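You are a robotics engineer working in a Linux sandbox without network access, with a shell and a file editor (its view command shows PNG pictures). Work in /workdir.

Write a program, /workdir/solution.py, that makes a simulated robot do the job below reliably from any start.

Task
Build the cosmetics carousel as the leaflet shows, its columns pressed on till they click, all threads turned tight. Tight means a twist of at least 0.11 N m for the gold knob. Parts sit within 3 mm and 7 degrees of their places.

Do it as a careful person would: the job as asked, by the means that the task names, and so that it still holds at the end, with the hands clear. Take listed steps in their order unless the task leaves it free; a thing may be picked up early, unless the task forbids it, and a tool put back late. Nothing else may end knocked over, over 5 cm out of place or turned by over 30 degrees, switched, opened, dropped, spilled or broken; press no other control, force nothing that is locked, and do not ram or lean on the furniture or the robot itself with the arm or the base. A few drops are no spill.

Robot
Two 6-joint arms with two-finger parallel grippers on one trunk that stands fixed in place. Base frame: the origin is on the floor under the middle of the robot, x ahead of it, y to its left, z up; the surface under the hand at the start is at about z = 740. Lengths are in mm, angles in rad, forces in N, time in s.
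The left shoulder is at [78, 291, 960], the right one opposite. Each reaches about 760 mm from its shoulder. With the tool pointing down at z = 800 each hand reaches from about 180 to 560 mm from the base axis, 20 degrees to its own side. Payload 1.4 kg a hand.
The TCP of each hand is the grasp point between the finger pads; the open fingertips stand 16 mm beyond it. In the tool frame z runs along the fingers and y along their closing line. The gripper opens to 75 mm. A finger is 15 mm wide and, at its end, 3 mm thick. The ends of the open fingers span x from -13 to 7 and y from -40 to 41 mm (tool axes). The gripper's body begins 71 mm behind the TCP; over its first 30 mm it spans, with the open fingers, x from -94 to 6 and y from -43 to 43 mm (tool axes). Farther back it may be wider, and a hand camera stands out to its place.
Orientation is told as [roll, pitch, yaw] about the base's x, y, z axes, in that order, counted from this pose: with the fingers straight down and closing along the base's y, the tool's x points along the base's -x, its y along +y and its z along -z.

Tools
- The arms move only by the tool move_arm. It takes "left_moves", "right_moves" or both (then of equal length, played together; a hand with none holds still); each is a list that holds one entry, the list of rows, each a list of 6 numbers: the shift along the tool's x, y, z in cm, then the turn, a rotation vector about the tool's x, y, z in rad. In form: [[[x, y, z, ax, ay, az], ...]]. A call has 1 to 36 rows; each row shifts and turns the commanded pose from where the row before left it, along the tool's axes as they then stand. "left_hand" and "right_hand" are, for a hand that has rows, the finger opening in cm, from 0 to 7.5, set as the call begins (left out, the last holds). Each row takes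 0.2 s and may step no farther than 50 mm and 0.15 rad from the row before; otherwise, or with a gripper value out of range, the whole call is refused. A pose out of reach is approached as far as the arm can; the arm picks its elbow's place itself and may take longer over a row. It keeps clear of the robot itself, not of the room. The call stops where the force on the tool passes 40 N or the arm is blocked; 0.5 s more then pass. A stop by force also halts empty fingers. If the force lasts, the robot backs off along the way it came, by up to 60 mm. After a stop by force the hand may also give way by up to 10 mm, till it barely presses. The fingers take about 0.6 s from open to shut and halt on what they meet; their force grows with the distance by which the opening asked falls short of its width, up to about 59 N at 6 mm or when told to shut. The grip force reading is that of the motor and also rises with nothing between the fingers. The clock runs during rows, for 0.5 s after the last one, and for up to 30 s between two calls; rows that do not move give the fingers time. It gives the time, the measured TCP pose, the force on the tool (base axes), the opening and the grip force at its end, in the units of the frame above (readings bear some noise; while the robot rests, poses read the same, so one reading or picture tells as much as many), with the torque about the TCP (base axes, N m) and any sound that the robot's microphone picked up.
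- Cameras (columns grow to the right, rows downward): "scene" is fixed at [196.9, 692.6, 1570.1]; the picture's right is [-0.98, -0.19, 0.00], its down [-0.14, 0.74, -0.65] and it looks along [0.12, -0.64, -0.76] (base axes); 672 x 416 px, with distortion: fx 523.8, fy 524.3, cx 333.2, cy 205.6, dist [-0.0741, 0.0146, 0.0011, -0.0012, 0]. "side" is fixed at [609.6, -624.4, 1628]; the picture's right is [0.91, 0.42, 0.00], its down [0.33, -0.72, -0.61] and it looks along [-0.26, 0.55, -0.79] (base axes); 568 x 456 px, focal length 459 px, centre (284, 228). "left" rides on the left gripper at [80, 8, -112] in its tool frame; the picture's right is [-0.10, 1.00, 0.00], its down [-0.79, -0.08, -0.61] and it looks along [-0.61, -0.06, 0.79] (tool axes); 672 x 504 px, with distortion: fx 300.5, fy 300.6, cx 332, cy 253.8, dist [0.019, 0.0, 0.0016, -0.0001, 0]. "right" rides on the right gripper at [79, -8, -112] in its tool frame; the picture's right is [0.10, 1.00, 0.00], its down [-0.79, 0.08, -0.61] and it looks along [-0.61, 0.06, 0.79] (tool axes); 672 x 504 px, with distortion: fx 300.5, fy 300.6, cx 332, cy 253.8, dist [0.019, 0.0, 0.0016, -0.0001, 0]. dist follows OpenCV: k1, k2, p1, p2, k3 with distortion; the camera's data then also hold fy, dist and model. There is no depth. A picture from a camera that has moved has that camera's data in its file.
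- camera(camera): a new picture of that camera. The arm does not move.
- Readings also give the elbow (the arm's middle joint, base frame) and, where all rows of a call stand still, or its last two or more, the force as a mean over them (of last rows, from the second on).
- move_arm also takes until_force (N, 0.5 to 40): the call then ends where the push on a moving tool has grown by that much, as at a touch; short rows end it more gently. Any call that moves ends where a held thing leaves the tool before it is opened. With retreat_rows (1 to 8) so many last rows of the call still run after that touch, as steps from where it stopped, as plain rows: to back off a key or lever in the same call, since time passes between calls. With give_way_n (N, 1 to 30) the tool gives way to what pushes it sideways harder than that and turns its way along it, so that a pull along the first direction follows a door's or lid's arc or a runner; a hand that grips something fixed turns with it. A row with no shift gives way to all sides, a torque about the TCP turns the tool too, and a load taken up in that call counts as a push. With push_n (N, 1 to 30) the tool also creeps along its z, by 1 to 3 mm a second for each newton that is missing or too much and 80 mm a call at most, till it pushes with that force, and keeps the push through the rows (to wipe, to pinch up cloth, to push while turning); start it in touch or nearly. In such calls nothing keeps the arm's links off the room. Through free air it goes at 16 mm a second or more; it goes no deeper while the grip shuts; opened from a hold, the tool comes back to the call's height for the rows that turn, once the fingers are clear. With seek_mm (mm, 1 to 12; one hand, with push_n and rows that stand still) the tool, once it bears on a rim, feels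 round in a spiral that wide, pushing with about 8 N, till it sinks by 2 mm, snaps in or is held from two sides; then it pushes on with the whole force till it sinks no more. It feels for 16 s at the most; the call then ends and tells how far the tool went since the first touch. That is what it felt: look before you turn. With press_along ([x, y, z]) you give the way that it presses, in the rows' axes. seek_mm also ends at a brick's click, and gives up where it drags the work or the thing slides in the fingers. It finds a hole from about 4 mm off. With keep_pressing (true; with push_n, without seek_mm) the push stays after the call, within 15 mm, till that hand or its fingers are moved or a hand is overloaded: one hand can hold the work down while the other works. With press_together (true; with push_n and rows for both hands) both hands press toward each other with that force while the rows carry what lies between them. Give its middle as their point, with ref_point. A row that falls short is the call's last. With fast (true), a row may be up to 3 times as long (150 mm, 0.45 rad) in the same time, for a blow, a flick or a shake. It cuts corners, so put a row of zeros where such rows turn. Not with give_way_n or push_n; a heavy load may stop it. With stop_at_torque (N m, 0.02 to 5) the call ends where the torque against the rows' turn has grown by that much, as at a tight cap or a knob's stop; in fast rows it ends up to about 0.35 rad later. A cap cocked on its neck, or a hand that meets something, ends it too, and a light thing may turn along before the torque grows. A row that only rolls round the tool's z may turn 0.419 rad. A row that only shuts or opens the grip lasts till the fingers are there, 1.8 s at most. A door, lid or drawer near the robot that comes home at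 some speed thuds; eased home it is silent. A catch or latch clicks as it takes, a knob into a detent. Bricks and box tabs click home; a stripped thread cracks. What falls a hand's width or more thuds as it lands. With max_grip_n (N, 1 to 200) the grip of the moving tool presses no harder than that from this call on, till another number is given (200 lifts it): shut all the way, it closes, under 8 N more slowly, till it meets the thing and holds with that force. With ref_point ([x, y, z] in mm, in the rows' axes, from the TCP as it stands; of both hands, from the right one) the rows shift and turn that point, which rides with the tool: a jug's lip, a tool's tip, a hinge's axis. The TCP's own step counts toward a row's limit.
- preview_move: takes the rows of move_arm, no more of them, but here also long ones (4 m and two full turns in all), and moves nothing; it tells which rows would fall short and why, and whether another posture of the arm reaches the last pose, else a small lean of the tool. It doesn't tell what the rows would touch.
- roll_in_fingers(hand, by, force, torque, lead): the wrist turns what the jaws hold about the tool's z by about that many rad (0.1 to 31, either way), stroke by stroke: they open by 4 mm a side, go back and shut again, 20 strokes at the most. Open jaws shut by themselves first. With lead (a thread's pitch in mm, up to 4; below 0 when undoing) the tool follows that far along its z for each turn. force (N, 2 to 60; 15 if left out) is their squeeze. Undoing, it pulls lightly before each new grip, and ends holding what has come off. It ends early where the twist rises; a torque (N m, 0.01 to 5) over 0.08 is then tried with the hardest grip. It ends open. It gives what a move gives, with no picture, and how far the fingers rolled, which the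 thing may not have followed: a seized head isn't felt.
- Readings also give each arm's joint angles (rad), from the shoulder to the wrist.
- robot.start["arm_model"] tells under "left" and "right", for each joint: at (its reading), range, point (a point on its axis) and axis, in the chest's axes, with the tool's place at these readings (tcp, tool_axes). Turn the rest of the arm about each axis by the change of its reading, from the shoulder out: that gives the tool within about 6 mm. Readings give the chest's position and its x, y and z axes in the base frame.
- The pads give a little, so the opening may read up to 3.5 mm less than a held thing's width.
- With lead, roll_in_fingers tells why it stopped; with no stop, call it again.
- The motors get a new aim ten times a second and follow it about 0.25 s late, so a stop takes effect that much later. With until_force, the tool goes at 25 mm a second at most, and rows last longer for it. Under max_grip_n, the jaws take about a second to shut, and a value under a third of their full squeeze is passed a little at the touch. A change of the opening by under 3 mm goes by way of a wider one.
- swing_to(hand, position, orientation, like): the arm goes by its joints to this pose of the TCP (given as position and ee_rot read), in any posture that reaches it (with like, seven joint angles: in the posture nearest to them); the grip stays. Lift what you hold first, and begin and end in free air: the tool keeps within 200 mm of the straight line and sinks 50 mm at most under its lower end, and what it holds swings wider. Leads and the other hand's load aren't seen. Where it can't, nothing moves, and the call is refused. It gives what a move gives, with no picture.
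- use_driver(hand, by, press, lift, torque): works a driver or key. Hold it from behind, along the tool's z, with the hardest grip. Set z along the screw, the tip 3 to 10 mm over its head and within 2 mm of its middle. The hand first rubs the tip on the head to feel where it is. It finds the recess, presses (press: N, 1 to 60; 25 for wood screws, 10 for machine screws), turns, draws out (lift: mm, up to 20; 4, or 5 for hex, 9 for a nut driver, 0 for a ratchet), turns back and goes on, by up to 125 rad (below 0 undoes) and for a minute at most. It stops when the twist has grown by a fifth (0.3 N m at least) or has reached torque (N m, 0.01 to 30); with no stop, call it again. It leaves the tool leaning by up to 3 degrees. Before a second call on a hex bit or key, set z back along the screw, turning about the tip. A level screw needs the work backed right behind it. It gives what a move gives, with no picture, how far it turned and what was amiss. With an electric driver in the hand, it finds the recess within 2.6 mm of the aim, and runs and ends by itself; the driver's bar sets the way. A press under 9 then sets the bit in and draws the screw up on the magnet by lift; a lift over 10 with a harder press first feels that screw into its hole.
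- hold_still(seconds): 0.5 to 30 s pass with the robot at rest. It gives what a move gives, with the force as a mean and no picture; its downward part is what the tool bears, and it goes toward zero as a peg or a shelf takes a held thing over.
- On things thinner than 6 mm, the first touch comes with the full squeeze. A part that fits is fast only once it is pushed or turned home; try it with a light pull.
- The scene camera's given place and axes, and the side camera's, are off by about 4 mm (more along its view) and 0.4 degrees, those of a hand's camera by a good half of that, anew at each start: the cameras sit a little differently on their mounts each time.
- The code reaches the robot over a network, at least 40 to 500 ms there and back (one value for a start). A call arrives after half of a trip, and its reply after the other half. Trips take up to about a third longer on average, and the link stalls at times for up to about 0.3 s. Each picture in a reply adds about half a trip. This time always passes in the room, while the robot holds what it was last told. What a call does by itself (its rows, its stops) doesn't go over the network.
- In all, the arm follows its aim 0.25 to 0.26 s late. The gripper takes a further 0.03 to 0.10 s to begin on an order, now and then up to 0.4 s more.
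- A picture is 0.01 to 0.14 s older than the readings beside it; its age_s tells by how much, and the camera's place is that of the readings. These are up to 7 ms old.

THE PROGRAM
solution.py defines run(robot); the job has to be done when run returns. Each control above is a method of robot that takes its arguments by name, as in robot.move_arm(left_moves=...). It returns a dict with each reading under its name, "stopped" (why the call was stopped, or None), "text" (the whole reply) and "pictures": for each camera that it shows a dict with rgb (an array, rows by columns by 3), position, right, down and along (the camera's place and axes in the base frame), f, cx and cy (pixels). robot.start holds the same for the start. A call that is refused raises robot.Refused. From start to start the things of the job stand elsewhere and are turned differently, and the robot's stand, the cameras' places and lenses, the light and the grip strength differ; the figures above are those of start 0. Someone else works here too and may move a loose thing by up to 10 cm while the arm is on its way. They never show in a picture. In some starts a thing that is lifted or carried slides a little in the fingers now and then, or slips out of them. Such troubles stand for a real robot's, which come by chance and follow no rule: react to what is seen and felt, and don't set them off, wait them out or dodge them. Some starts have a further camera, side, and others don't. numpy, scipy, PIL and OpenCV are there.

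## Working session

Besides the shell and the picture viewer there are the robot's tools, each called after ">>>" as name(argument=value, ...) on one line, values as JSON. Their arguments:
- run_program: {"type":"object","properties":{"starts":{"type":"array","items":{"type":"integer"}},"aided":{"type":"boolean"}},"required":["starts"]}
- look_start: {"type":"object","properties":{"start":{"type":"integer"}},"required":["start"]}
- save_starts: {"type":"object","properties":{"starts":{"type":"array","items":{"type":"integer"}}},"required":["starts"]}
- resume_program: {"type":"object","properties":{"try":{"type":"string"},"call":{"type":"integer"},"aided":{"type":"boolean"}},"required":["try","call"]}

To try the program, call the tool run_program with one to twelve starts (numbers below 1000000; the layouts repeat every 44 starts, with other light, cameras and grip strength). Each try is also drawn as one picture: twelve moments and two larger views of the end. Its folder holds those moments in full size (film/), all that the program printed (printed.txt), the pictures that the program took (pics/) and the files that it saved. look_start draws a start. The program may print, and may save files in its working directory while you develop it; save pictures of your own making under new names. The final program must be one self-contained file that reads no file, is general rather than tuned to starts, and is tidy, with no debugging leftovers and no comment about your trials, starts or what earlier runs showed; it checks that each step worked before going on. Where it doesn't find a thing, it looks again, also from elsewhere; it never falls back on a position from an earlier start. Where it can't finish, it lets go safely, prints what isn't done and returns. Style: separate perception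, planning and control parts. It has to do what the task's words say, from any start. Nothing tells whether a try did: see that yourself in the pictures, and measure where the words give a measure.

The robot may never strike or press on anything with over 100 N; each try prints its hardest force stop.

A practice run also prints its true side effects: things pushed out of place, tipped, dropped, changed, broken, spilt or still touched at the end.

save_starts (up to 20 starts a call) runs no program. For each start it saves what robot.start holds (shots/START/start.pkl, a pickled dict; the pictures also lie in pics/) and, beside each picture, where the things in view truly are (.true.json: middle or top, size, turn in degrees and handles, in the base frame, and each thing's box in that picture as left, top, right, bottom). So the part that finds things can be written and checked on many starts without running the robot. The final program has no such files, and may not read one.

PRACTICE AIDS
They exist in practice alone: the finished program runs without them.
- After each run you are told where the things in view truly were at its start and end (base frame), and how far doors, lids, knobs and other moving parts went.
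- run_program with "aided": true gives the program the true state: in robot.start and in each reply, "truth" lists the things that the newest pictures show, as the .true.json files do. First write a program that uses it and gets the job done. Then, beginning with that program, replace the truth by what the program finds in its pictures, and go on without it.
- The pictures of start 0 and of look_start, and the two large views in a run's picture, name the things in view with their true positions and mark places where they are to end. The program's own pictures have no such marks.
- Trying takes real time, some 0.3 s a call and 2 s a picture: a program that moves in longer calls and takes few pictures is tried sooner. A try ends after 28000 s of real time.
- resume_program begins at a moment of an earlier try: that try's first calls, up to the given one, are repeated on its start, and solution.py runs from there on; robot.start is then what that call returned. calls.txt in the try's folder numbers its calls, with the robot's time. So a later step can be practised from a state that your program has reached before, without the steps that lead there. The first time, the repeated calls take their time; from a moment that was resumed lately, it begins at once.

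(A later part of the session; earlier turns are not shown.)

```bash
cd /workdir; cat dev/src/e_planning.py
```

```text
# ======================================================================================
# Planning
# ======================================================================================

LEAFLET_GAP, LEAFLET_SLOPE, WALL_GAP = 38.0, 1.0, 170.0  # how the room closes in beyond the mat
BRUSH = 1.5  # how far a plan may take the fingertips into the mat or the table
BACK_OFF = 45.0  # how far the open hand stands back from a grip
LEAST_LIFT = 10.0  # how far the arm must at least be able to raise a loose thing
HEEDED = 30.0  # things farther off than this are no concern
REGRIP_COST = 6.0
STROKE_STEP = 0.1
RIM_RADIUS, RIM_HEIGHT, RIM_THICKNESS = 41.0, 1.0, 4.4  # where the brush plate is held; rather low, so as not to lift it


def opening(width):
    """How far the fingers open for a thing of this width."""
    return min(75.0, width + (17 if width > 10 else 13))


def symmetries(kind):
    return turn(Z, np.arange(0, 2 * np.pi - 0.01, kind.period or np.pi / 12))


def grips(kind):
    """The ways to hold a kind of part: each a width, tool poses in the part's axes, and a drawback."""
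    height, width, _ = kind.hold
    all_round = pointing(0, np.radians(np.arange(-180, 180, 3.75 if kind is KNOB else 7.5))) @ shift(-PAD)
    from_above = all_round[all_round[:, 2, 2] < -0.3]
    ways = [(width, rise(height) @ (all_round if kind in (*COLUMNS, KNOB) else from_above), 0)]
    if kind in COLUMNS:
        ways += [(width, rise(0.6 * height) @ all_round, 0.2), (width, rise(6) @ all_round, 1),
                 (14, rise(kind.shape.corners[:, 2].max() - 1.5) @ from_above, 1.5)]
    if kind in DIVIDERS:
        ways.append((width, shift([kind.shape.corners[:, 0].min() + 14, 0, height + 2]) @ from_above, 0.5))
    if kind is KNOB:
        ways.append((15, rise(2) @ all_round[all_round[:, 2, 2] > 0.6], 2))
    if kind is SHORT_COLUMN:
        end_to_end = shift(kind.shape.centre) @ turn(X, [[QUARTER], [-QUARTER]]) @ all_round
        ways.append((49, end_to_end.reshape(-1, 4, 4), 1))
    return ways


def shortest_way(costs, start, goal):
    """The nodes along the cheapest way through a table of costs; None if there is no way."""
    total, before = dijkstra(np.where(np.isfinite(costs), costs + 1e-6, 0), indices=start, return_predecessors=True)
    if np.isinf(total[goal]):
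        return None
    way = [goal]
    while way[0] != start:
        way.insert(0, before[way[0]])
    return way


@dataclass
class Transfer:
    """How to pick a thing up, and where to set it down for a new grip if it can't go straight home."""
    side: str
    grip: np.ndarray
    width: float
    skew: float = 0.0  # by how much the hand comes askew; the thing turns square as the fingers close
    roll: float = 0.0  # the same about the hand's own axis
    spare: float = 0.0  # how much wider than usual the fingers open
    stopover: np.ndarray = None

    def tool(self, pose):
        """The tool's pose for taking the thing at this pose."""
        tool = pose @ self.grip @ turn(Z, self.roll)
        return spun(tool, placed(tool, [PAD])[..., 0, :], self.skew) if self.skew else tool

    @property
    def span(self):
        return self.width + self.spare + 38 * abs(self.skew) + 5 * abs(self.roll)


class Planner:
    """Chooses grips, postures and routes. It moves nothing."""

    def __init__(self, scene):
        self.scene = scene
        self.ghosts = []
        self.shunned = {side: [] for side in SIDES}  # poses of the tool at which something went wrong

    @contextmanager
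    def imagining(self, poses, ghosts=()):
        """Lets plans be made as if things had other poses, or further bodies stood there."""
        actual = {thing: thing.pose for thing in poses}
        for thing in poses:
            thing.pose = poses[thing]
        self.ghosts = list(ghosts)
        yield
        self.ghosts = []
        for thing in poses:
            thing.pose = actual[thing]

    def azimuth(self, side, point):
        return np.arctan2(*(point - origin(self.scene.linkages[side].base))[1::-1])

    def posture(self, side, radius, inward, height, heading=0.0, tilt=0.15):
        """A posture told from the arm's own base, with angles counted toward the robot's middle."""
        linkage, sense = self.scene.arms[side].nominal, -SIDES[side]
        over_base = shift([*origin(linkage.base)[:2], height]) @ turn(Z, sense * inward)
        return linkage.solve(over_base @ shift([radius, 0, 0]) @ pointing(sense * heading, tilt))

    def parked(self, side):
        return self.posture(side, 250, -0.5, 1030)

    def overlook(self, side, spot, heading):
        """A posture well above everything from which the hand's camera has a spot of the table before it."""
        linkage = self.scene.arms[side].nominal
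        for height, tilt in itertools.product((190, 270, 350), np.arange(0.1, 1.2, 0.1)):
            turned = pointing(self.azimuth(side, spot) + heading, tilt)
            q = linkage.solve(shift(spot) @ turned @ shift([30, 0, -height / np.cos(tilt) - 30 * np.tan(tilt)]))
            if joint_room(q) > 0.1 and self.room(*robot_balls(linkage, q, 75)).min() > 20:
                return q
        return self.parked(side)

    def room(self, centres, radii, ignore=()):
        """How far each ball stays from the table, the leaflets, the wall and the things."""
        mat, mat_pose = self.scene.mat
        height = centres[..., 2] - TABLE_TOP
        short = mat.corners[:, 0].max() - (centres - origin(mat_pose)) @ mat_pose[:3, 0]
        leaflet = (short + LEAFLET_GAP) * np.sin(LEAFLET_SLOPE) + height * np.cos(LEAFLET_SLOPE)
        room = np.min([height + BRUSH, leaflet, short + WALL_GAP], axis=0)
        for shape, pose in self.scene.bodies(but=ignore) + self.ghosts + [(mat, rise(-BRUSH) @ mat_pose)]:
            corners, margin = placed(pose, shape.corners), (radii + HEEDED)[..., None]
            near = np.all((centres > corners.min(axis=0) - margin) & (centres < corners.max(axis=0) + margin), -1)
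            if near.any():
                room[near] = np.minimum(room[near], shape.distance(placed(inverse(pose), centres[near])))
        return np.minimum(room - radii, HEEDED)

    def clearance(self, side, q, gap, load=None, ignore=(), other_q=None, berth=10):
        """How far each ball of an arm stays from everything, from a berth round the other arm, and from
        where the robot would stop it as too near itself."""
        arm, other = self.scene.arms[side], self.scene.arms[OTHER[side]]
        centres, radii = robot_balls(self.scene.linkages[side], q, gap, load)
        room = self.room(centres, radii, [*ignore, self.scene.held(side)])
        other_posture = (other.q, other.gap) if other_q is None else (other_q, 0)
        others, other_radii = robot_balls(self.scene.linkages[other.side], *other_posture)
        apart = (cdist(centres.reshape(-1, 3), others) - other_radii).min(axis=1).reshape(room.shape)
        as_read = PLATFORM.distance(robot_balls(arm.nominal, q, gap, load)[0]) - 5 * (radii < 15)
        palm = PLATFORM.distance(placed(arm.nominal.tool(q), PALM)) - 12
        return np.concatenate([np.min([room, apart - radii - berth, as_read - radii], axis=0), palm], axis=-1)

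    def strain(self, side, tools, gap, ignore=(), dip=0.2):
        """How awkward each pose of the tool is; infinite where the arm can't take it, or where the
        fingers point down by less than dip."""
        strain = np.full(tools.shape[:-2], np.inf)
        able = tools[..., 2, 2] < -dip
        q = self.scene.linkages[side].solve(tools[able])
        able[able] = within = joint_room(q) > 0.04
        q = q[within]
        cost = (np.arccos(-tools[able][:, 2, 2].clip(-1, 1)) / 0.7) ** 2 + 0.15 * norm(q[:, 4:]) ** 2
        cost += np.exp(-joint_room(q) / 0.15)
        cost += (6 + 18 * q[:, 3] ** 2) * np.exp((JOINT_LOW[2] - q[:, 2]) / 0.22)  # a stretched arm shakes
        for batch in batches(len(q), 250):
            room = self.clearance(side, q[batch], gap, None, ignore, self.parked(OTHER[side]))
            overlap = np.interp(room.min(axis=1), [-2.5, -0.5], [12, 0], left=np.inf)
            cost[batch] += overlap + 0.15 * np.exp(-room.clip(0) / 6).sum(axis=1)
        strain[able] = cost
        return strain

    def handling(self, side, thing, tools, width, lift, dip=0.2):
        """How awkward it is to take or leave the thing with each pose of the tool."""
        cost = self.strain(side, tools, opening(width), [thing], dip)
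        for station, gap in ((tools, width), (tools @ rise(-BACK_OFF), opening(width)), (rise(lift) @ tools, width)):
            able = np.isfinite(cost)
            cost[able] += 0.2 * self.strain(side, station[able], gap, [thing], dip)
        for tool in self.shunned[side]:
            cost += 4 * np.exp(-np.sum(((tools - tool) / [0.5, 0.5, 0.5, 80]) ** 2, axis=(-2, -1)))
        return cost

    def options(self, thing, places, lift, skew=0.0, roll=0.0, high=0.0):
        """The cost of each kind of grip at each place, and those grips as they suit the first place.
        The hand may come askew, or take hold higher up than it should."""
        costs, transfers = [], []
        turns = inverse(places[0]) @ rise(high) @ places[0] @ symmetries(thing.kind)
        for side, (width, poses, drawback) in itertools.product(SIDES, grips(thing.kind)):
            every = Transfer(side, turns @ poses[:, None], width, skew * (width < 30), roll)
            cost = np.concatenate([self.handling(side, thing, every.tool(places[batch, None, None]), every.span, lift)
                                   for batch in batches(len(places), 12)])
            costs.append(cost.min(axis=2) + drawback + 4 * abs(skew) + 40 * abs(roll) + 0.4 * high)
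            transfers += [replace(every, grip=alike[best]) for alike, best in zip(every.grip, cost[0].argmin(axis=1))]
        return np.hstack(costs), transfers

    def pickings(self, thing, lift):
        """The cost of each kind of grip on the thing where it is, and those grips."""
        lying = abs(thing.pose[2, 2]) < 0.8
        skews = (0, 0.35, -0.35) + int(lying) * (0.7, -0.7, 1, -1) if thing.kind in COLUMNS else (0,)
        rolls = (0, 0.3, -0.3, 0.6, -0.6) if thing.kind is KNOB else (0,)
        highs = (0, 3.5) if thing.kind is KNOB else (0, 5) if lean_of(thing.pose) > 0.8 else (0,)
        costs, transfers = zip(*(self.options(thing, thing.pose[None], lift, *variant)
                                 for variant in itertools.product(skews, rolls, highs)))
        costs = np.vstack(costs)
        if np.isinf(costs.min()) and lift > LEAST_LIFT and not thing.base:
            return self.pickings(thing, LEAST_LIFT)
        return costs.min(axis=0), [transfers[best][i] for i, best in enumerate(costs.argmin(axis=0))]

    def stopovers(self, thing):
        """Poses in which the thing could rest on free parts of the mat, in easy reach if possible."""
        mat, mat_pose = self.scene.mat
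        size = thing.shape.size
        half_x, half_y = mat.corners.max(axis=0)[:2] - 0.5 * size - 15
        spots = placed(mat_pose, np.transpose(grid(np.linspace(-half_x, half_x, 21),
                                                   np.linspace(-half_y, half_y, 45), [MAT_TOP + 3])))
        free = np.min([shape.distance(placed(inverse(pose) @ rise([0, 25]), spots))
                       for shape, pose in self.scene.bodies(but=[thing]) + self.ghosts], axis=(0, 1)) - size
        chosen = []
        for side in 5 * list(SIDES):
            reach = norm((spots - origin(self.scene.linkages[side].base))[:, :2])
            merit = np.where(free > 4, np.minimum(free, 50) - 0.15 * np.abs(reach - 380), -np.inf)
            if free.max() > 4:
                chosen.append(spots[merit.argmax()] - 3 * UP)
                free[norm(spots - chosen[-1]) < 80] = 0
        tips = (0, 90, 180) if thing.kind in (*COLUMNS, KNOB) else (0,)
        rests = np.concatenate([resting(range(0, 360 if tip == 90 or thing.kind in DIVIDERS else 90, 30), [tip]) for tip in tips])
        return (shift(np.reshape(chosen, (-1, 1, 3))) @ grounded(thing.shape, rests)).reshape(-1, 4, 4)

    def transfer(self, thing, goals, lift):
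        """The first step of the best way to bring the thing to one of the goals; None if there is none."""
        costs, transfers = self.pickings(thing, lift)
        places, costs = [thing.pose, goals[0]], np.array([costs, self.options(thing, goals, lift)[0].min(axis=0)])
        if costs.sum(axis=0).min() > (8 if thing.kind in DIVIDERS else 2) * REGRIP_COST:
            places = np.r_[places, self.stopovers(thing)]
            costs = np.r_[costs, self.options(thing, places, 25)[0][2:]]
        hops = np.array([(cost + costs).min(axis=1) for cost in costs]) + REGRIP_COST
        way = shortest_way(hops, 0, 1)
        if way is None:
            return None
        best = transfers[np.argmin(costs[0] + costs[way[1]])]
        return replace(best, stopover=places[way[1]] if len(way) > 2 else None)

    def in_the_way(self, thing, tower):
        """Whether a tower that is yet to be built would cover the thing, or make it hard to take."""
        apart = norm(placed(inverse(tower[1]) @ thing.pose, thing.shape.corners)[:, :2]).min()
        with self.imagining({}, [tower]):
            later = self.pickings(thing, 25)[0].min()
        return apart < tower[0].corners[:, 0].max() + 7 or later > self.pickings(thing, 25)[0].min() + REGRIP_COST

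    def feasible(self, thing, goals, lift, poses):
        """Whether a thing could be taken where it is and left at a goal, if others had these poses."""
        with self.imagining(poses):
            return np.isfinite(self.pickings(thing, lift)[0].min() + self.options(thing, goals, lift)[0].min())

    def asides(self, thing, tower):
        """Transfers to where the thing is out of the tower's way, those first that leave it handiest."""
        now, transfers = self.pickings(thing, 25)
        with self.imagining({}, [tower]):
            places = np.r_[[thing.pose], self.stopovers(thing)]
            there = self.options(thing, places, 25)[0]
        costs = (now + there).min(axis=1) + there.min(axis=1) + REGRIP_COST * lean_of(places)
        return [replace(transfers[np.argmin(now + there[i])], stopover=places[i])
                for i in np.argsort(costs) if i and np.isfinite(costs[i])]

    def turning(self, thing, goals, lift, carousel):
        """The first part of a turn of the carousel that makes the thing's goals on it much easier to
        reach, and a grip on the carousel's top part to do that with; None if there is none."""
        top, centre = carousel[0], origin(carousel[0].pose)
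        width, holds, _ = grips(top.kind)[0]
        holds = np.concatenate(symmetries(top.kind)[:, None] @ holds)
        sides = [side for side in SIDES if side != thing.holder]
        taking = None if thing.holder else self.pickings(thing, lift)[0]

        def turned(angle):
            return self.imagining({part: spun(part.pose, centre, angle) for part in carousel})

        def reaching(angle):
            with turned(angle):
                if thing.holder:
                    return self.leavings(thing, spun(goals, centre, angle), lift)[0].min()
                leaving = self.options(thing, spun(goals, centre, angle), lift)[0]
                return min((taking + leaving).min(), 3 * (leaving.min() + REGRIP_COST))

        def holding(angle):
            with turned(angle):
                return np.array([self.handling(side, top, top.pose @ holds, width, 0) for side in sides])

        if reaching(0) < 1.3 * REGRIP_COST:
            return None
        whole = min(np.arange(-7, 8) * 0.42, key=lambda angle: reaching(angle) + abs(angle) + 2 * bool(angle))
        for angle in whole / np.arange(1, 5) if whole and np.isfinite(reaching(whole)) else ():
            costs = holding(0) + holding(angle / 2) + holding(angle)
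            if costs.min() < 8 * REGRIP_COST:
                side, hold = np.unravel_index(costs.argmin(), costs.shape)
                return angle, Transfer(sides[side], holds[hold], width)
        return None

    def screwing(self, knob):
        """How one hand holds the brush plate by its rim while the other strokes the knob round as far as
        it can: the hold, and the stroke as the tool's poses about the knob's head. None if there is no way."""
        plate, head = knob.base, placed(knob.pose, [KNOB.hold[0] * UP])[0]
        heading, roll = grid(np.radians(AROUND), [QUARTER, -QUARTER])
        pinches = rise(RIM_HEIGHT) @ pointing(heading, QUARTER) @ turn(Z, roll) @ shift(-PAD - RIM_RADIUS * UP)
        best, best_score = None, -np.inf
        for side, other in OTHER.items():
            headings = self.azimuth(side, head) + STROKE_STEP * np.arange(16, -17, -1)
            tilts = np.radians(np.arange(0, 76, 7.5))
            turns = pointing(headings, tilts[:, None]) @ shift(-MID_PAD)
            q = self.scene.linkages[side].solve(shift(head) @ turns)
            able = (joint_room(q) > 0.15) & (q[..., 2] > 0.7)
            holds = Transfer(other, pinches, RIM_THICKNESS, spare=10)
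            costs = self.handling(other, plate, holds.tool(plate.pose), holds.span, 0, dip=-0.2)
            for pinch, cost in zip(pinches[np.isfinite(costs)], costs[np.isfinite(costs)]):
                free, holding = able.copy(), self.scene.linkages[other].solve(plate.pose @ pinch)
                free[able] = self.clearance(side, q[able], opening(KNOB.hold[1]), None, [knob], holding, 5).min(axis=1) > 3
                for tilt, row, free_row in zip(tilts, turns, free):
                    stretches = np.cumsum(~free_row)
                    stroke = row[free_row & (stretches == np.bincount(stretches, free_row).argmax())]
                    score = np.log(len(stroke) + 1) - 0.5 * tilt ** 2 - 0.1 * cost
                    if len(stroke) > 6 and score > best_score:
                        best, best_score = (replace(holds, grip=pinch), stroke), score
        return best

    def leavings(self, thing, goals, lift):
        """The cost of leaving a held thing, as it sits in the fingers, in each way at each goal; and those poses."""
        poses = np.array(goals)[:, None] @ symmetries(thing.kind)
        width = self.scene.arms[thing.holder].gap + 2
        tools = poses @ inverse(thing.pose)
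        return np.minimum(self.handling(thing.holder, thing, rise(3) @ tools, width, lift - 3),
                          self.strain(thing.holder, rise(lift) @ tools, width) + 30), poses

    def placing(self, thing, goals, lift):
        """The best of the goals for a held thing, and its index."""
        cost, poses = self.leavings(thing, goals, lift)
        best = np.unravel_index(cost.argmin(), cost.shape)
        return (poses[best], best[0]) if np.isfinite(cost[best]) else (None, None)

    def straight(self, side, q, by):
        """Postures that shift the tool along a straight line, as far as it reaches."""
        linkage = self.scene.linkages[side]
        line = linkage.solve(shift(np.linspace(0, 1, 7)[:, None] * by) @ linkage.tool(q))
        return np.r_[[q], line[1:][np.cumprod(joint_room(line[1:]) > 0.02) > 0]]

    def route(self, side, goal, gap, sidesteps=(0,)):
        """Postures that lead the arm and what it holds to the goal, clear of everything; or None."""
        linkage, start = self.scene.linkages[side], self.scene.arms[side].q
        load = self.scene.held(side)
        nodes = [start, goal, self.parked(side)]
        detours = np.transpose(grid([0, -60, -150], sidesteps, [0, 35, 80, 150, 240]))[1:]
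        for tool in linkage.tool(np.array([start, goal])):
            nodes.extend(linkage.solve(shift(placed(turn(Z, self.azimuth(side, origin(tool))), detours)) @ tool))
        nodes = np.array(nodes[:2] + [q for q in nodes[2:] if joint_room(q) > 0.04])
        tightest = min(0.0, self.clearance(side, nodes[:2], gap, load).min() - 1)
        lengths = cdist(*[nodes * [500, 500, 450, 250, 180, 100]] * 2)
        costs, checked = lengths + 60, set()
        while way := shortest_way(costs, 0, 1):
            unchecked = set(itertools.pairwise(way)) - checked
            if not unchecked:
                return nodes[way[1:]]
            for a, b in unchecked:
                postures = np.linspace(nodes[a], nodes[b], int(lengths[a, b] / 15) + 3)
                room = self.clearance(side, postures, gap, load).min(axis=1)
                crowding = 25 * lengths[a, b] * np.mean((1 - room / HEEDED) ** 3)
                costs[a, b] += crowding if room.min() > tightest else np.inf
            checked |= unchecked
        return self.route(side, goal, gap, (0, -110, 110)) if len(sidesteps) == 1 else None

    def viewpoint(self, view, points, turns, near, used=(), along=np.zeros(3)):
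        """A posture from which the hand that took this view would see the points well: with one of the
        tool's turns, not far from the posture near, away from eyes already used, and looking along a
        given line if it can. None if none does."""
        side, arm, linkage = view.side, self.scene.arms[view.side], self.scene.linkages[view.side]
        load, middle = self.scene.held(side), points.mean(axis=0)
        mask = view.beside_fingers.copy()
        if load:
            view.cover(mask, placed(linkage.tool(view.q) @ load.pose, load.shape.corners))
        mask = cv2.blur(mask, (41, 41), borderType=cv2.BORDER_CONSTANT)
        across, down, distance = grid([-0.75, -0.4, 0, 0.4, 0.75], [-0.55, -0.3, 0], [170, 220, 280, 360, 460])
        sights = unit(np.c_[across, down, np.ones(len(down))]) * distance[:, None]
        tools = (shift(middle) @ turns[:, None] @ shift(-placed(linkage.mount, sights))).reshape(-1, 4, 4)
        q = linkage.solve(tools)
        q = q[joint_room(q) > 0.06]
        q = q[self.clearance(side, q, arm.gap, load, berth=45).min(axis=1, initial=HEEDED) > 18]
        if not len(q):
            return None
        cameras, other = linkage.camera(q), self.scene.arms[OTHER[side]]
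        eyes = origin(cameras)
        shown = sample(mask, view.project(placed(view.pose @ inverse(cameras), points)))
        shown *= ~behind(*robot_balls(self.scene.linkages[other.side], other.q, other.gap), eyes, points)
        cost = norm(eyes - middle) / 300 + 0.35 * norm(q - near) - 1.5 * np.abs(unit(eyes - middle) @ along)
        for eye in used:
            cost += 1.5 * np.exp(-(norm(unit(eyes - middle) - unit(eye - middle)) / 0.3) ** 2)
        best = np.argsort(cost - 3 * shown.mean(axis=1))[:60]
        for i, (shape, pose) in itertools.product(best, self.scene.bodies(but=[load])):
            if shape.distance(placed(inverse(pose), [middle]))[0] > 5:
                local = placed(inverse(pose), np.r_[[eyes[i]], points])
                shown[i] *= ~shape.hides(local[0], local[1:])
        if not load:
            cost[best] += 2 * (self.clearance(side, np.linspace(arm.q, q[best], 8)[2:], arm.gap).min(axis=(0, 2)) < 5)
        return q[min(best, key=lambda i: cost[i] - 3 * shown[i].mean())]

    def last_turns(self, side, carried, goal, girth):
        """How the shoulder's lift and the wrist alone must turn to bring a pose that the tool carries
        to the goal. girth tells how much its turn about the upright counts."""
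        arm, linkage = self.scene.arms[side], self.scene.linkages[side]
        joints, weight = [1, 3, 4, 5], np.array([1, 1, 1, 10, 10, girth])
        change = np.zeros(6)
        for _ in range(3):
            pose = linkage.tool(arm.q + change, arm.slack) @ carried
            rows = linkage.jacobian(arm.q + change, origin(pose))[:, joints] * weight[:, None]
            miss = twist_between(pose, goal) * weight
            change[joints] += np.linalg.solve(rows.T @ rows + 25 * np.eye(4), rows.T @ miss - 25 * change[joints])
        return change
```

```bash
cd /workdir; python dev/sh.py big 021_start17622 67 72 raw 67 72 75 81; ls runs/021_start17622/pics | head -40
```

```text
000_left.json
000_left.png
000_right.json
000_right.png
000_scene.json
000_scene.png
000_side.json
000_side.png
002_left.json
002_left.png
005_right.json
005_right.png
007_left.json
007_left.png
010_left.json
010_left.png
012_left.json
012_left.png
015_right.json
015_right.png
017_right.json
017_right.png
020_right.json
020_right.png
022_left.json
022_left.png
025_left.json
025_left.png
027_left.json
027_left.png
031_right.json
031_right.png
034_right.json
034_right.png
036_right.json
036_right.png
042_right.json
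042_right.png
047_right.json
047_right.png
```

View /workdir/dev/m.png

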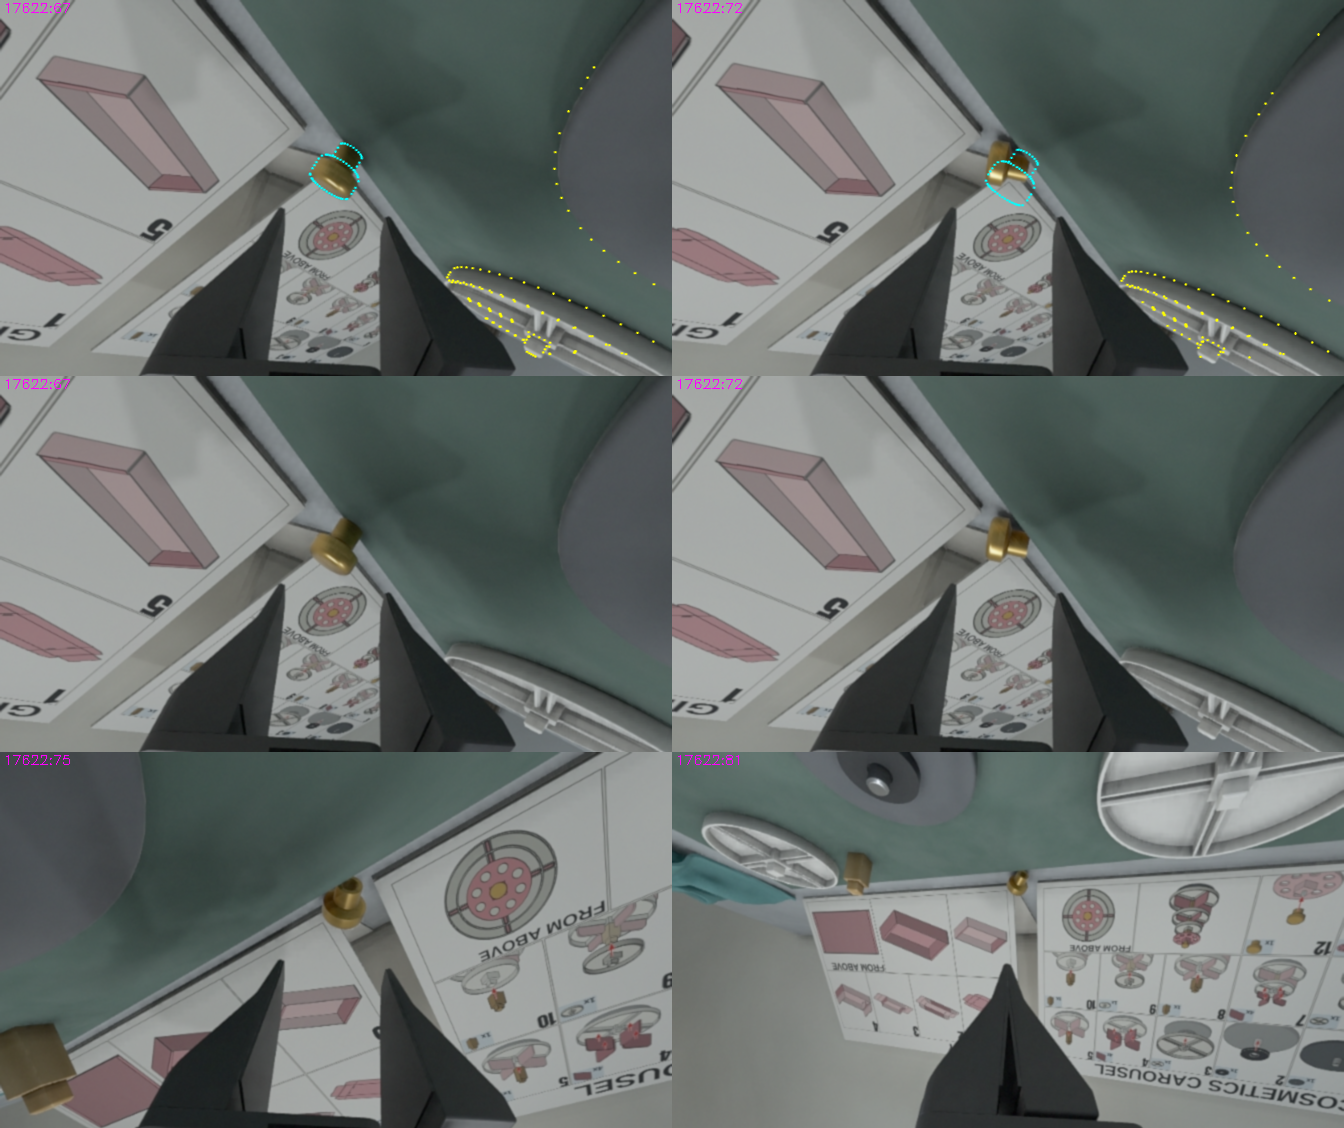

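```bash
cd /workdir; cat dev/src/b_arm.py; cat dev/why.py; cat dev/off.py
```

```text
# ======================================================================================
# The arms' model
# ======================================================================================

SIDES = {"left": 1, "right": -1}
OTHER = {"left": "right", "right": "left"}
JOINT_LOW = np.array([-2.0, -1.2, 0.34, -1.535, -1.535, -2.059])
JOINT_HIGH = np.array([2.0, 2.05, 2.9, 1.535, 1.535, 2.059])
ELBOW_OFFSET = 60.0
PAD = np.array([-0.5, 0, 9.5])  # the point between the fingertips that takes hold, in the tool's axes
MID_PAD = np.array([-2, 0, 5])  # the same for a thing that may roll between the fingers
STIFFNESS = np.array([80.0, 80.0, 80.0, 10.0, 10.0, 10.0])  # N m per rad

# The ways in which a real arm differs from its readings, and how large these tend to be.
BASE, ZERO, LINK, TOOL, SAG, PLAY, MOUNT, DRIFT = (
    slice(a, b) for a, b in itertools.pairwise([0, 6, 12, 15, 18, 24, 30, 36, 42]))
ERROR_MEAN = np.r_[0, 0, 0, 0, -0.014, 0, np.zeros(12), np.array([0, 0.8, 0.7, 6, 5.5, 0]) / 1e3,
                   np.array([1.2, 0.8, 0.8, 1.3, 1.2, 0.8]) / 1e3, np.zeros(12)]
ERROR_SPREAD = np.r_[11, 4, 4, 0.004, 0.007, 0, np.array([10, 10, 14, 40, 25, 50]) / 1e3,
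                     1.2, 1.2, 1.2, 2, 2, 3, np.array([0, 0.4, 0.4, 2, 3, 0]) / 1e3,
                     np.full(6, 0.8e-3), 2, 2, 3, np.full(3, 0.005),
                     np.array([1, 0.8, 0.8, 1.5, 1.5, 1.5]) / 1e3]

# Balls that enclose the robot: (x, z, radius) along a finger, and (x, y, z, radius) on each link.
FINGER_BALLS = np.array([(4.5, 13.8, 3), (-5.5, 13.8, 3), (4, 7, 3), (-11, 7, 3), (3.5, -2, 3.5), (-7, -2, 3.5),
                         (-17, -2, 3.5), (2, -16, 4.5), (-13, -16, 4.5), (-27, -16, 4.5), (-2, -38, 8),
                         (-21, -38, 8), (-39, -38, 8), (-5, -60, 12), (-30, -60, 12), (-54, -60, 12)])
LINK_BALLS = {
    1: [(0, 0, z, 45) for z in (160, 212, 264)],
    2: [(-ELBOW_OFFSET, 0, z, 40) for z in range(0, 246, 49)],
    3: [(0, 0, 74, 40), (-62, 0, 74, 40)],
    6: [(x, y, -86, 17) for x in (-9, -32, -56, -79) for y in (-28, 0, 28)]
       + [(-87, y, -78, 9) for y in (-36, -14, 14, 36)] + [(-1, y, -78, 9) for y in (-36, 36)]
       + [(-44, 0, -122, 36), (50, 0, -120, 12), (85, 8, -119, 21), (85, -8, -119, 21)],
}
PALM = np.transpose(grid([-94, -44, 6], [-33, 33], [-45]))  # the robot keeps these points off its own body


def gravity_load(q):
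    """The torque that the arm's own weight puts on each joint, in N m."""
    fore = q[..., 1] + q[..., 2]
    pitch = fore + q[..., 3]
    load = np.zeros(np.shape(q))
    load[..., 4] = 0.65 * np.cos(pitch) * np.sin(q[..., 4])
    load[..., 3] = (1.06 + 0.65 * np.cos(q[..., 4])) * np.sin(pitch)
    load[..., 2] = load[..., 3] + 5.04 * np.sin(fore) - 1.23 * np.cos(fore)
    load[..., 1] = load[..., 2] + 8.54 * np.sin(q[..., 1])
    return load


def joint_room(q):
    """How far the joints stay from their limits; negative beyond them or out of reach."""
    return np.nan_to_num(np.minimum(q - JOINT_LOW, JOINT_HIGH - q).min(axis=-1), nan=-1.0)


class Linkage:
    """Where an arm's links are for given joint readings. Without errors: as the robot reads it."""

    def __init__(self, side, mount=np.eye(4), errors=np.zeros(len(ERROR_MEAN))):
        self.side, self.mount, self.errors = side, mount, errors
        self.base = twisted(shift([60, 300 * SIDES[side], 960]), errors[BASE])
        self.upper, self.fore, self.wrist = np.array([264, 245, 74.3]) + errors[LINK]
        self.hand = np.array([44, 0, 166]) + errors[TOOL]

    def corrected(self, change):
        return Linkage(self.side, self.mount, self.errors + change)

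    def bend(self, q):
        return self.errors[ZERO] + self.errors[DRIFT] + self.errors[SAG] * gravity_load(q)

    def frames(self, q, slack=0.0):
        """The poses of the six links and the tool. slack tells which way each gear last drove."""
        q = np.moveaxis(q + self.bend(q) - self.errors[PLAY] * slack, -1, 0)
        steps = [self.base @ turn(Z, q[0]), shift([20, 0, 0]) @ turn(Y, q[1]),
                 rise(self.upper) @ turn(Y, q[2]),
                 shift([-ELBOW_OFFSET, 0, self.fore]) @ turn(Y, q[3]),
                 rise(self.wrist) @ turn(X, q[4]), turn(Z, q[5]), shift(self.hand)]
        return list(itertools.accumulate(steps, np.matmul))

    def tool(self, q, slack=0.0):
        return self.frames(q, slack)[-1]

    def camera(self, q, slack=0.0):
        return self.tool(q, slack) @ twisted(self.mount, self.errors[MOUNT])

    def jacobian(self, q, point):
        """The twist of the tool about a point for a turn of each joint."""
        columns = []
        for frame, axis in zip(self.frames(q), (Z, Y, Y, Y, X, Z)):
            columns.append(np.r_[np.cross(frame[:3, axis], point - origin(frame)), frame[:3, axis]])
        return np.transpose(columns)

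    def solve(self, pose):
        """The joint readings at which the tool has this pose; NaN where it is out of reach."""
        wrist = inverse(self.base) @ pose @ shift(-self.hand)
        x, y, z = np.moveaxis(origin(wrist), -1, 0)
        azimuth = np.arctan2(y, x)
        m = turn(Z, -azimuth) @ wrist
        pitch = np.arctan2(m[..., 0, 2], m[..., 2, 2]) % (2 * np.pi)
        out, up = np.hypot(x, y) - 20 - self.wrist * np.sin(pitch), z - self.wrist * np.cos(pitch)
        fore = np.hypot(ELBOW_OFFSET, self.fore)
        cosine = (out ** 2 + up ** 2 - self.upper ** 2 - fore ** 2) / (2 * self.upper * fore)
        fold = np.arccos(np.where(np.abs(cosine) <= 1, cosine, np.nan))
        shoulder = np.arctan2(out, up) - np.arctan2(fore * np.sin(fold), self.upper + fore * cosine)
        elbow = fold + np.arctan2(ELBOW_OFFSET, self.fore)
        q = np.stack([azimuth, shoulder, elbow, pitch - shoulder - elbow,
                      -np.arcsin(np.clip(m[..., 1, 2], -1, 1)),
                      np.arctan2(m[..., 1, 0], m[..., 1, 1])], axis=-1)
        return q - self.bend(q - self.bend(q))


def robot_balls(linkage, q, gap, load=None):
    """The centres and radii of balls round an arm and what it holds."""
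    x, z, radius = FINGER_BALLS.T
    hand = [np.c_[x, side * (gap / 2 + radius), z, radius] for side in (1, -1)]
    if load:
        points = placed(load.pose, np.r_[load.shape.corners, load.shape.inside][::2])
        hand.append(np.c_[points, np.full(len(points), 0.15 * load.shape.size)])
    balls = [(link, np.array(b, float)) for link, b in [*LINK_BALLS.items(), (6, np.vstack(hand))]]
    frames = linkage.frames(q)
    return (np.concatenate([placed(frames[link], b[:, :3]) for link, b in balls], axis=-2),
            np.concatenate([b[:, 3] for _, b in balls]))


def why(pl,thing,goals,lift):
    sc=pl.scene
    for name,places in(('pick',thing.pose[None]),('place',np.array(goals))):
        for side in SIDES:
            w,poses,_=grips(thing.kind)[0];T=places[:,None,None]@(symmetries(thing.kind)@poses[:,None]);o=[]
            for c in range(len(poses)):
                t=T[:,c].reshape(-1,4,4);ok=t[:,2,2]<-.2;ch='.'
                for k,(st,gap) in enumerate(((t,opening(w)),(t,w),(t@rise(-BACK_OFF),opening(w)),(rise(lift)@t,w))):
                    q=sc.linkages[side].solve(st);ok=ok&(joint_room(q)>.04)
                    if not ok.any():ch='.-bl'[k];break
                    r=pl.clearance(side,np.nan_to_num(q),gap,None,[thing],pl.parked(OTHER[side]));m=np.where(ok,r.min(1),-99);ok=ok&(m>-.5)
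                    if not ok.any():ch='[%s%d]'%('OCBL'[k],r[m.argmax()].argmin());break
                else:ch='+'
                o.append(ch)
            print('  ',name,side[0],origin(places[0]).round(),''.join(o))
_tr=Planner.transfer
def tr(s,*a):
    o=_tr(s,*a)
    if o is None:why(s,*a)
    return o
Planner.transfer=tr
import sys,os,warnings;warnings.simplefilter("ignore");os.environ["OMP_NUM_THREADS"]=os.environ["OPENBLAS_NUM_THREADS"]="1";sys.path.insert(0,'/workdir/dev')
src=''.join(open(f'/workdir/dev/src/{f}').read() for f in sorted(os.listdir('/workdir/dev/src')) if f.endswith('.py'))
open('/tmp/sol_%d.py'%os.getpid(),'w').write(src);exec(compile(src,'/tmp/sol_%d.py'%os.getpid(),'exec'))
import pickle,glob,time,types
from PIL import Image
np.set_printoptions(precision=2,suppress=True,linewidth=190)
def load(run):
    L=pickle.load(open(f'/workdir/runs/{run}/log.pkl','rb'))
    F=sorted([f for f in glob.glob(f'/workdir/runs/{run}/pics/*.png') if '/000_' not in f],key=lambda f:int(os.path.basename(f).split('_')[0]))
    C=[e for e in L if e['call']=='camera']
    for e,f in zip(C,F[-len(C):]):e['file']=f
    return L
def pic(run,e,side):
    return dict(e['out']['pictures'][side],rgb=np.array(Image.open(e.get('file',f"/workdir/runs/{run}/pics/000_{side}.png")).convert('RGB')))
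def draw(view,bodies,sc=2,mask=True):
    im=cv2.resize((255*(view.rgb/255)**.7*((.7+.3*view.beside_robot[...,None]) if mask else 1)).astype(np.uint8),None,fx=sc,fy=sc,interpolation=cv2.INTER_CUBIC)
    for i,(sh,T) in enumerate(bodies):
        if len(sh.edges):
            e=view.visible_edges(sh,T,bodies[:i]+bodies[i+1:])[0]
            for u in view.project(placed(T,e[:,:3])): cv2.circle(im,tuple(np.round(((u+.5)*sc-.5)*16).astype(int)),10,(255,255,0) if sh.colour not in('gold','bamboo') else (0,255,255),-1,cv2.LINE_AA,4)
    return im
def sheet(ims,cols,out='/workdir/dev/m.png'):
    ims=list(ims)+[np.zeros_like(ims[0])]*(-len(ims)%cols)
    Image.fromarray(np.vstack([np.hstack(ims[i:i+cols]) for i in range(0,len(ims),cols)])).save(out)
TN={'foot':'carousel foot','large tray':'large round tray','medium tray':'medium round tray','small tray':'small round tray','long column':'long bamboo column','short column':'short bamboo column'}
def err(t,truth,pose=None):
    pose=t.pose if pose is None else pose
    c=placed(pose,[t.shape.centre])[0];n=t.kind.name
    if 'rack' in n: C=[np.mean([x['centre'] for x in truth if x['name']==n[8:-1]],0)-[0,0,2]]
    else: C=[np.array(x['centre']) for x in truth if x['name']==TN.get(n,n)]
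    return min([c-x for x in C],key=norm) if C else c*np.nan
```

```bash
cd /workdir; sed -n 135,266p dev/src/c_parts.py
```

```text
def tray_shape(radius, grooves):
    inner = radius - 2.85
    shape = Shape("white").turned([(radius, 0.7), (radius, 14.9), (inner, 14.9), (inner, 3)], 64, bright=True)
    shape.turned([(0, 0.7), (radius - 0.2, 0.7), (radius - 0.2, 2)], 64, weight=0.4)
    shape.tube(0, radius - 0.2, 0, 3).tube(inner, radius - 0.2, 0, 14.9)
    shape.turned([(12, 14 if grooves else 3), (12, 18.9), (0, 18.9)], 4, bright=True).box(12, 12, 3, 19)
    if grooves:
        shape.box(inner - 1, 5.4, 3, 14.7).box(5.4, inner - 1, 3, 14.7)
        for side in (1, -1):
            for y, facing, weight in ((5.5 * side, side, 0.7), (2.6 * side, -side, 0.2)):
                shape.line([14, y, 14.7], [radius - 5, y, 14.7], UP, [0, facing, 0], 6, weight,
                           bright=True, copies=4)
    return add_peg(shape, 19).done()


def plate_shape():
    shape = Shape("pink").turned([(52.1, 0.6), (52.1, 4.45), (0, 4.45)], 56).tube(0, 52, 0, 4.4)
    shape.turned([(0, 0.6), (51.9, 0.6), (51.9, 2)], 56, weight=0.5)
    shape.turned([(12, 4.45), (12, 19), (0, 19)], 4, weight=0.5).box(12, 12, 4, 19)
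    shape.turned([(2.9, 19), (2.9, 30.3), (2.2, 31), (0, 31)], 16, weight=0.4).tube(0, 2.6, 19, 30.6)
    hole = Shape().turned([(9, 4.45), (7.7, 4.45), (7.7, 0)], 10, weight=0.3)
    for pose in turn(Z, (np.arange(8) + 0.5) * np.pi / 4):
        shape.join(hole, pose @ shift([36, 0, 0]))
    return shape.done()


def column_shape(height):
    shape = Shape("bamboo").turned([(0, 0), (10.9, 0), (10.9, height), (0, height)], 4)
    shape.turned([(7.5, 5), (7.5, 0), (10.9, 0)], 4, weight=0.6)
    return add_peg(shape.box(11, 11, 0, height), height).done()


def knob_shape():
    head = [(10.3 + 3.1 * np.cos(a), 14.4 + 3.7 * np.sin(a)) for a in np.linspace(-QUARTER, 0, 4)]
    head += [(10.3 + 3.1 * np.cos(a), 22.8 + 2.1 * np.sin(a)) for a in np.linspace(0, QUARTER, 4)]
    shape = Shape("gold").turned([(7.5, 10.7), *head, (0, 24.9)], 40)
    shape.turned([(3.5, 0), (7.5, 0), (7.5, 10.7)], 24, weight=0.8)
    shape.line([3.4, -1, 0], [3.4, 1, 0], -UP, [-1, 0, 0], 1, 0.3, bright=True, copies=16)
    return shape.tube(0, 7.5, 0, 10.7).tube(0, 12.2, 12.2, 24).done()


def divider_shape(half_length, height):
    flat, side_height = half_length - 10, height - 10
    shape = Shape("pink").box(half_length, 2, 0, height - 7).box(half_length - 7, 2, side_height, height)
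    shape.line([-flat, 2, height], [flat, 2, height], UP, [0, 1, 0], 14, 1.5, copies=2)
    shape.line([-half_length, 2, 0], [half_length, 2, 0], -UP, [0, 1, 0], 12, copies=2)
    shape.line([half_length, -2, 0], [half_length, 2, 0], -UP, [1, 0, 0], 2, 0.7, copies=2)
    for y in (2, -2):
        shape.line([half_length, y, 0], [half_length, y, side_height], [1, 0, 0], [0, y, 0], 6, copies=2)
        for pose in shift([flat, y, side_height]) @ turn(Y, [0.3, 0.8, 1.3]):
            shape.line(*placed(pose, [[-1, 0, 10], [1, 0, 10]]), pose[:3, 2], [0, y, 0], 1, 0.2, copies=2)
    return shape.done()


def rack_shape(half_width):
    shape = Shape("pink bamboo").box(half_width, 64, 0, 14.2)
    for z, face, weight in ((14.2, UP, 1.5), (0, -UP, 0.5)):
        shape.line([half_width, -64, z], [half_width, 64, z], face, [1, 0, 0], 12, weight, copies=2)
        shape.line([-half_width, 64, z], [half_width, 64, z], face, [0, 1, 0], 8, weight, copies=2)
    return shape.done()


def fingers_shape(gap):
    """The outline of the two fingers as the hand's camera sees it, in the tool's axes."""
    shape = Shape("black").box(0.1, 0.1, 0, 0.1)
    ends = np.array([[(6.21, 1.77, 9.97), (6.26, 5.79, -12.94)], [(6.49, 7.15, -17.93), (6.59, 21.94, -53.6)],
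                     [(5.62, 0.5, 12.14), (5.62, 1.5, 12.14)], [(-9.05, -0.98, 8.66), (-44.8, 0.81, -33.8)],
                     [(0.93, -0.84, 12.3), (-7.03, -0.72, 11.71)]]) + [0, gap / 2, 0]
    for side in (1, -1):
        lower, upper, tip, back, sole = ends * [1, side, 1]
        shape.line(*lower, [1, 0, 0], [0, side, 0.6], 10, 2).line(*upper, [1, 0, 0], [0, side, 0.6], 12, 2)
        shape.line(*tip, [1, 0, 0], UP, 1)
        if gap > 30:
            shape.line(*back, [0, -side, 0], [-0.8, 0, 0.6], 12, 2).line(*sole, [0, -side, 0], UP, 3)
    return shape.done()


def resting(yaws, tips=(0,), rolls=(0,)):
    """Turns in which a part may be found."""
    yaw, tip, roll = grid(np.radians(yaws), np.radians(tips), np.radians(rolls))
    return turn(Z, yaw) @ turn(Y, tip) @ turn(Z, roll)


def lowest(shape, pose):
    return placed(pose, shape.corners)[..., 2].min(axis=-1)


def grounded(shape, turns):
    """Poses with these turns in which the shape's middle is over the origin and its lowest point at z = 0."""
    poses = turns @ shift(-shape.centre)
    return rise(-lowest(shape, poses)) @ poses


@dataclass(eq=False)
class Kind:
    """What is known of a kind of part beforehand."""
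    name: str
    shape: Shape
    rests: np.ndarray  # turns in which it may be found
    blob: tuple  # from above: a height at which it fills a disc, that disc's radius, a radius beyond it
    hold: tuple  # at what height the fingers take it, how wide it is there, and its weight
    period: float = QUARTER  # the turn about its z that leaves it the same; 0 if it is round


AROUND = range(0, 360, 15)
COLUMN_RESTS = np.r_[resting(range(0, 90, 22), (0, 180)), resting(AROUND, (60, 80, 90, 100, 120))]
DIVIDER_RESTS = np.r_[resting(range(0, 180, 15)), resting(AROUND, (45, 70, 90), (90,))]
TRAY_RESTS = resting(range(0, 90, 18))
KNOB_RESTS = np.r_[resting([0], (0, 180)), resting(AROUND[::2], (65, 90, 120, 150))]
RACK_RESTS = resting(range(0, 180, 10))

FOOT = Kind("foot", foot_shape(), resting([0]), (12, 66, 80), (28, 16, 2), 0)
RING = Kind("glide ring", ring_shape(), resting([0]), (6, 26, 36), (10.5, 58, 0.2), 0)
LARGE_TRAY = Kind("large tray", tray_shape(90, True), TRAY_RESTS, (10, 85, 98), (31, 14, 1.1))
MEDIUM_TRAY = Kind("medium tray", tray_shape(70, True), TRAY_RESTS, (10, 65, 78), (31, 14, 0.7))
SMALL_TRAY = Kind("small tray", tray_shape(52, False), TRAY_RESTS, (10, 48, 60), (31, 14, 0.4))
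PLATE = Kind("brush plate", plate_shape(), resting(range(0, 90, 15)), (4, 49, 58), (16.5, 24, 0.4))
LONG_COLUMN = Kind("long column", column_shape(65), COLUMN_RESTS, (9, 9, 45), (55, 22, 0.2))
SHORT_COLUMN = Kind("short column", column_shape(35), COLUMN_RESTS, (9, 9, 35), (30, 22, 0.1))
KNOB = Kind("gold knob", knob_shape(), KNOB_RESTS, (12, 8, 28), (19, 27, 0.2), 0)
TALL_DIVIDER = Kind("tall divider", divider_shape(36.5, 57.7), DIVIDER_RESTS, (4, 24, 55), (45, 4, 0.2), np.pi)
LOW_DIVIDER = Kind("low divider", divider_shape(26.5, 33.7), DIVIDER_RESTS, (4, 14, 40), (25, 4, 0.1), np.pi)
TALL_RACK = Kind("rack of the tall dividers", rack_shape(42.6), RACK_RESTS, (20, 50, 95), (), np.pi)
LOW_RACK = Kind("rack of the low dividers", rack_shape(32.6), RACK_RESTS, (16, 45, 85), (), np.pi)
DIVIDERS, COLUMNS = (TALL_DIVIDER, LOW_DIVIDER), (LONG_COLUMN, SHORT_COLUMN)
ASIDE = (RING, *DIVIDERS)  # parts that the next one is not fitted to

PLATFORM = Shape().box(165, 435, 775, 860, at=(-2, 0)).done()
for mount_y in (300, -300):
    PLATFORM.box(48, 48, 860, 1000, at=(60, mount_y))
```

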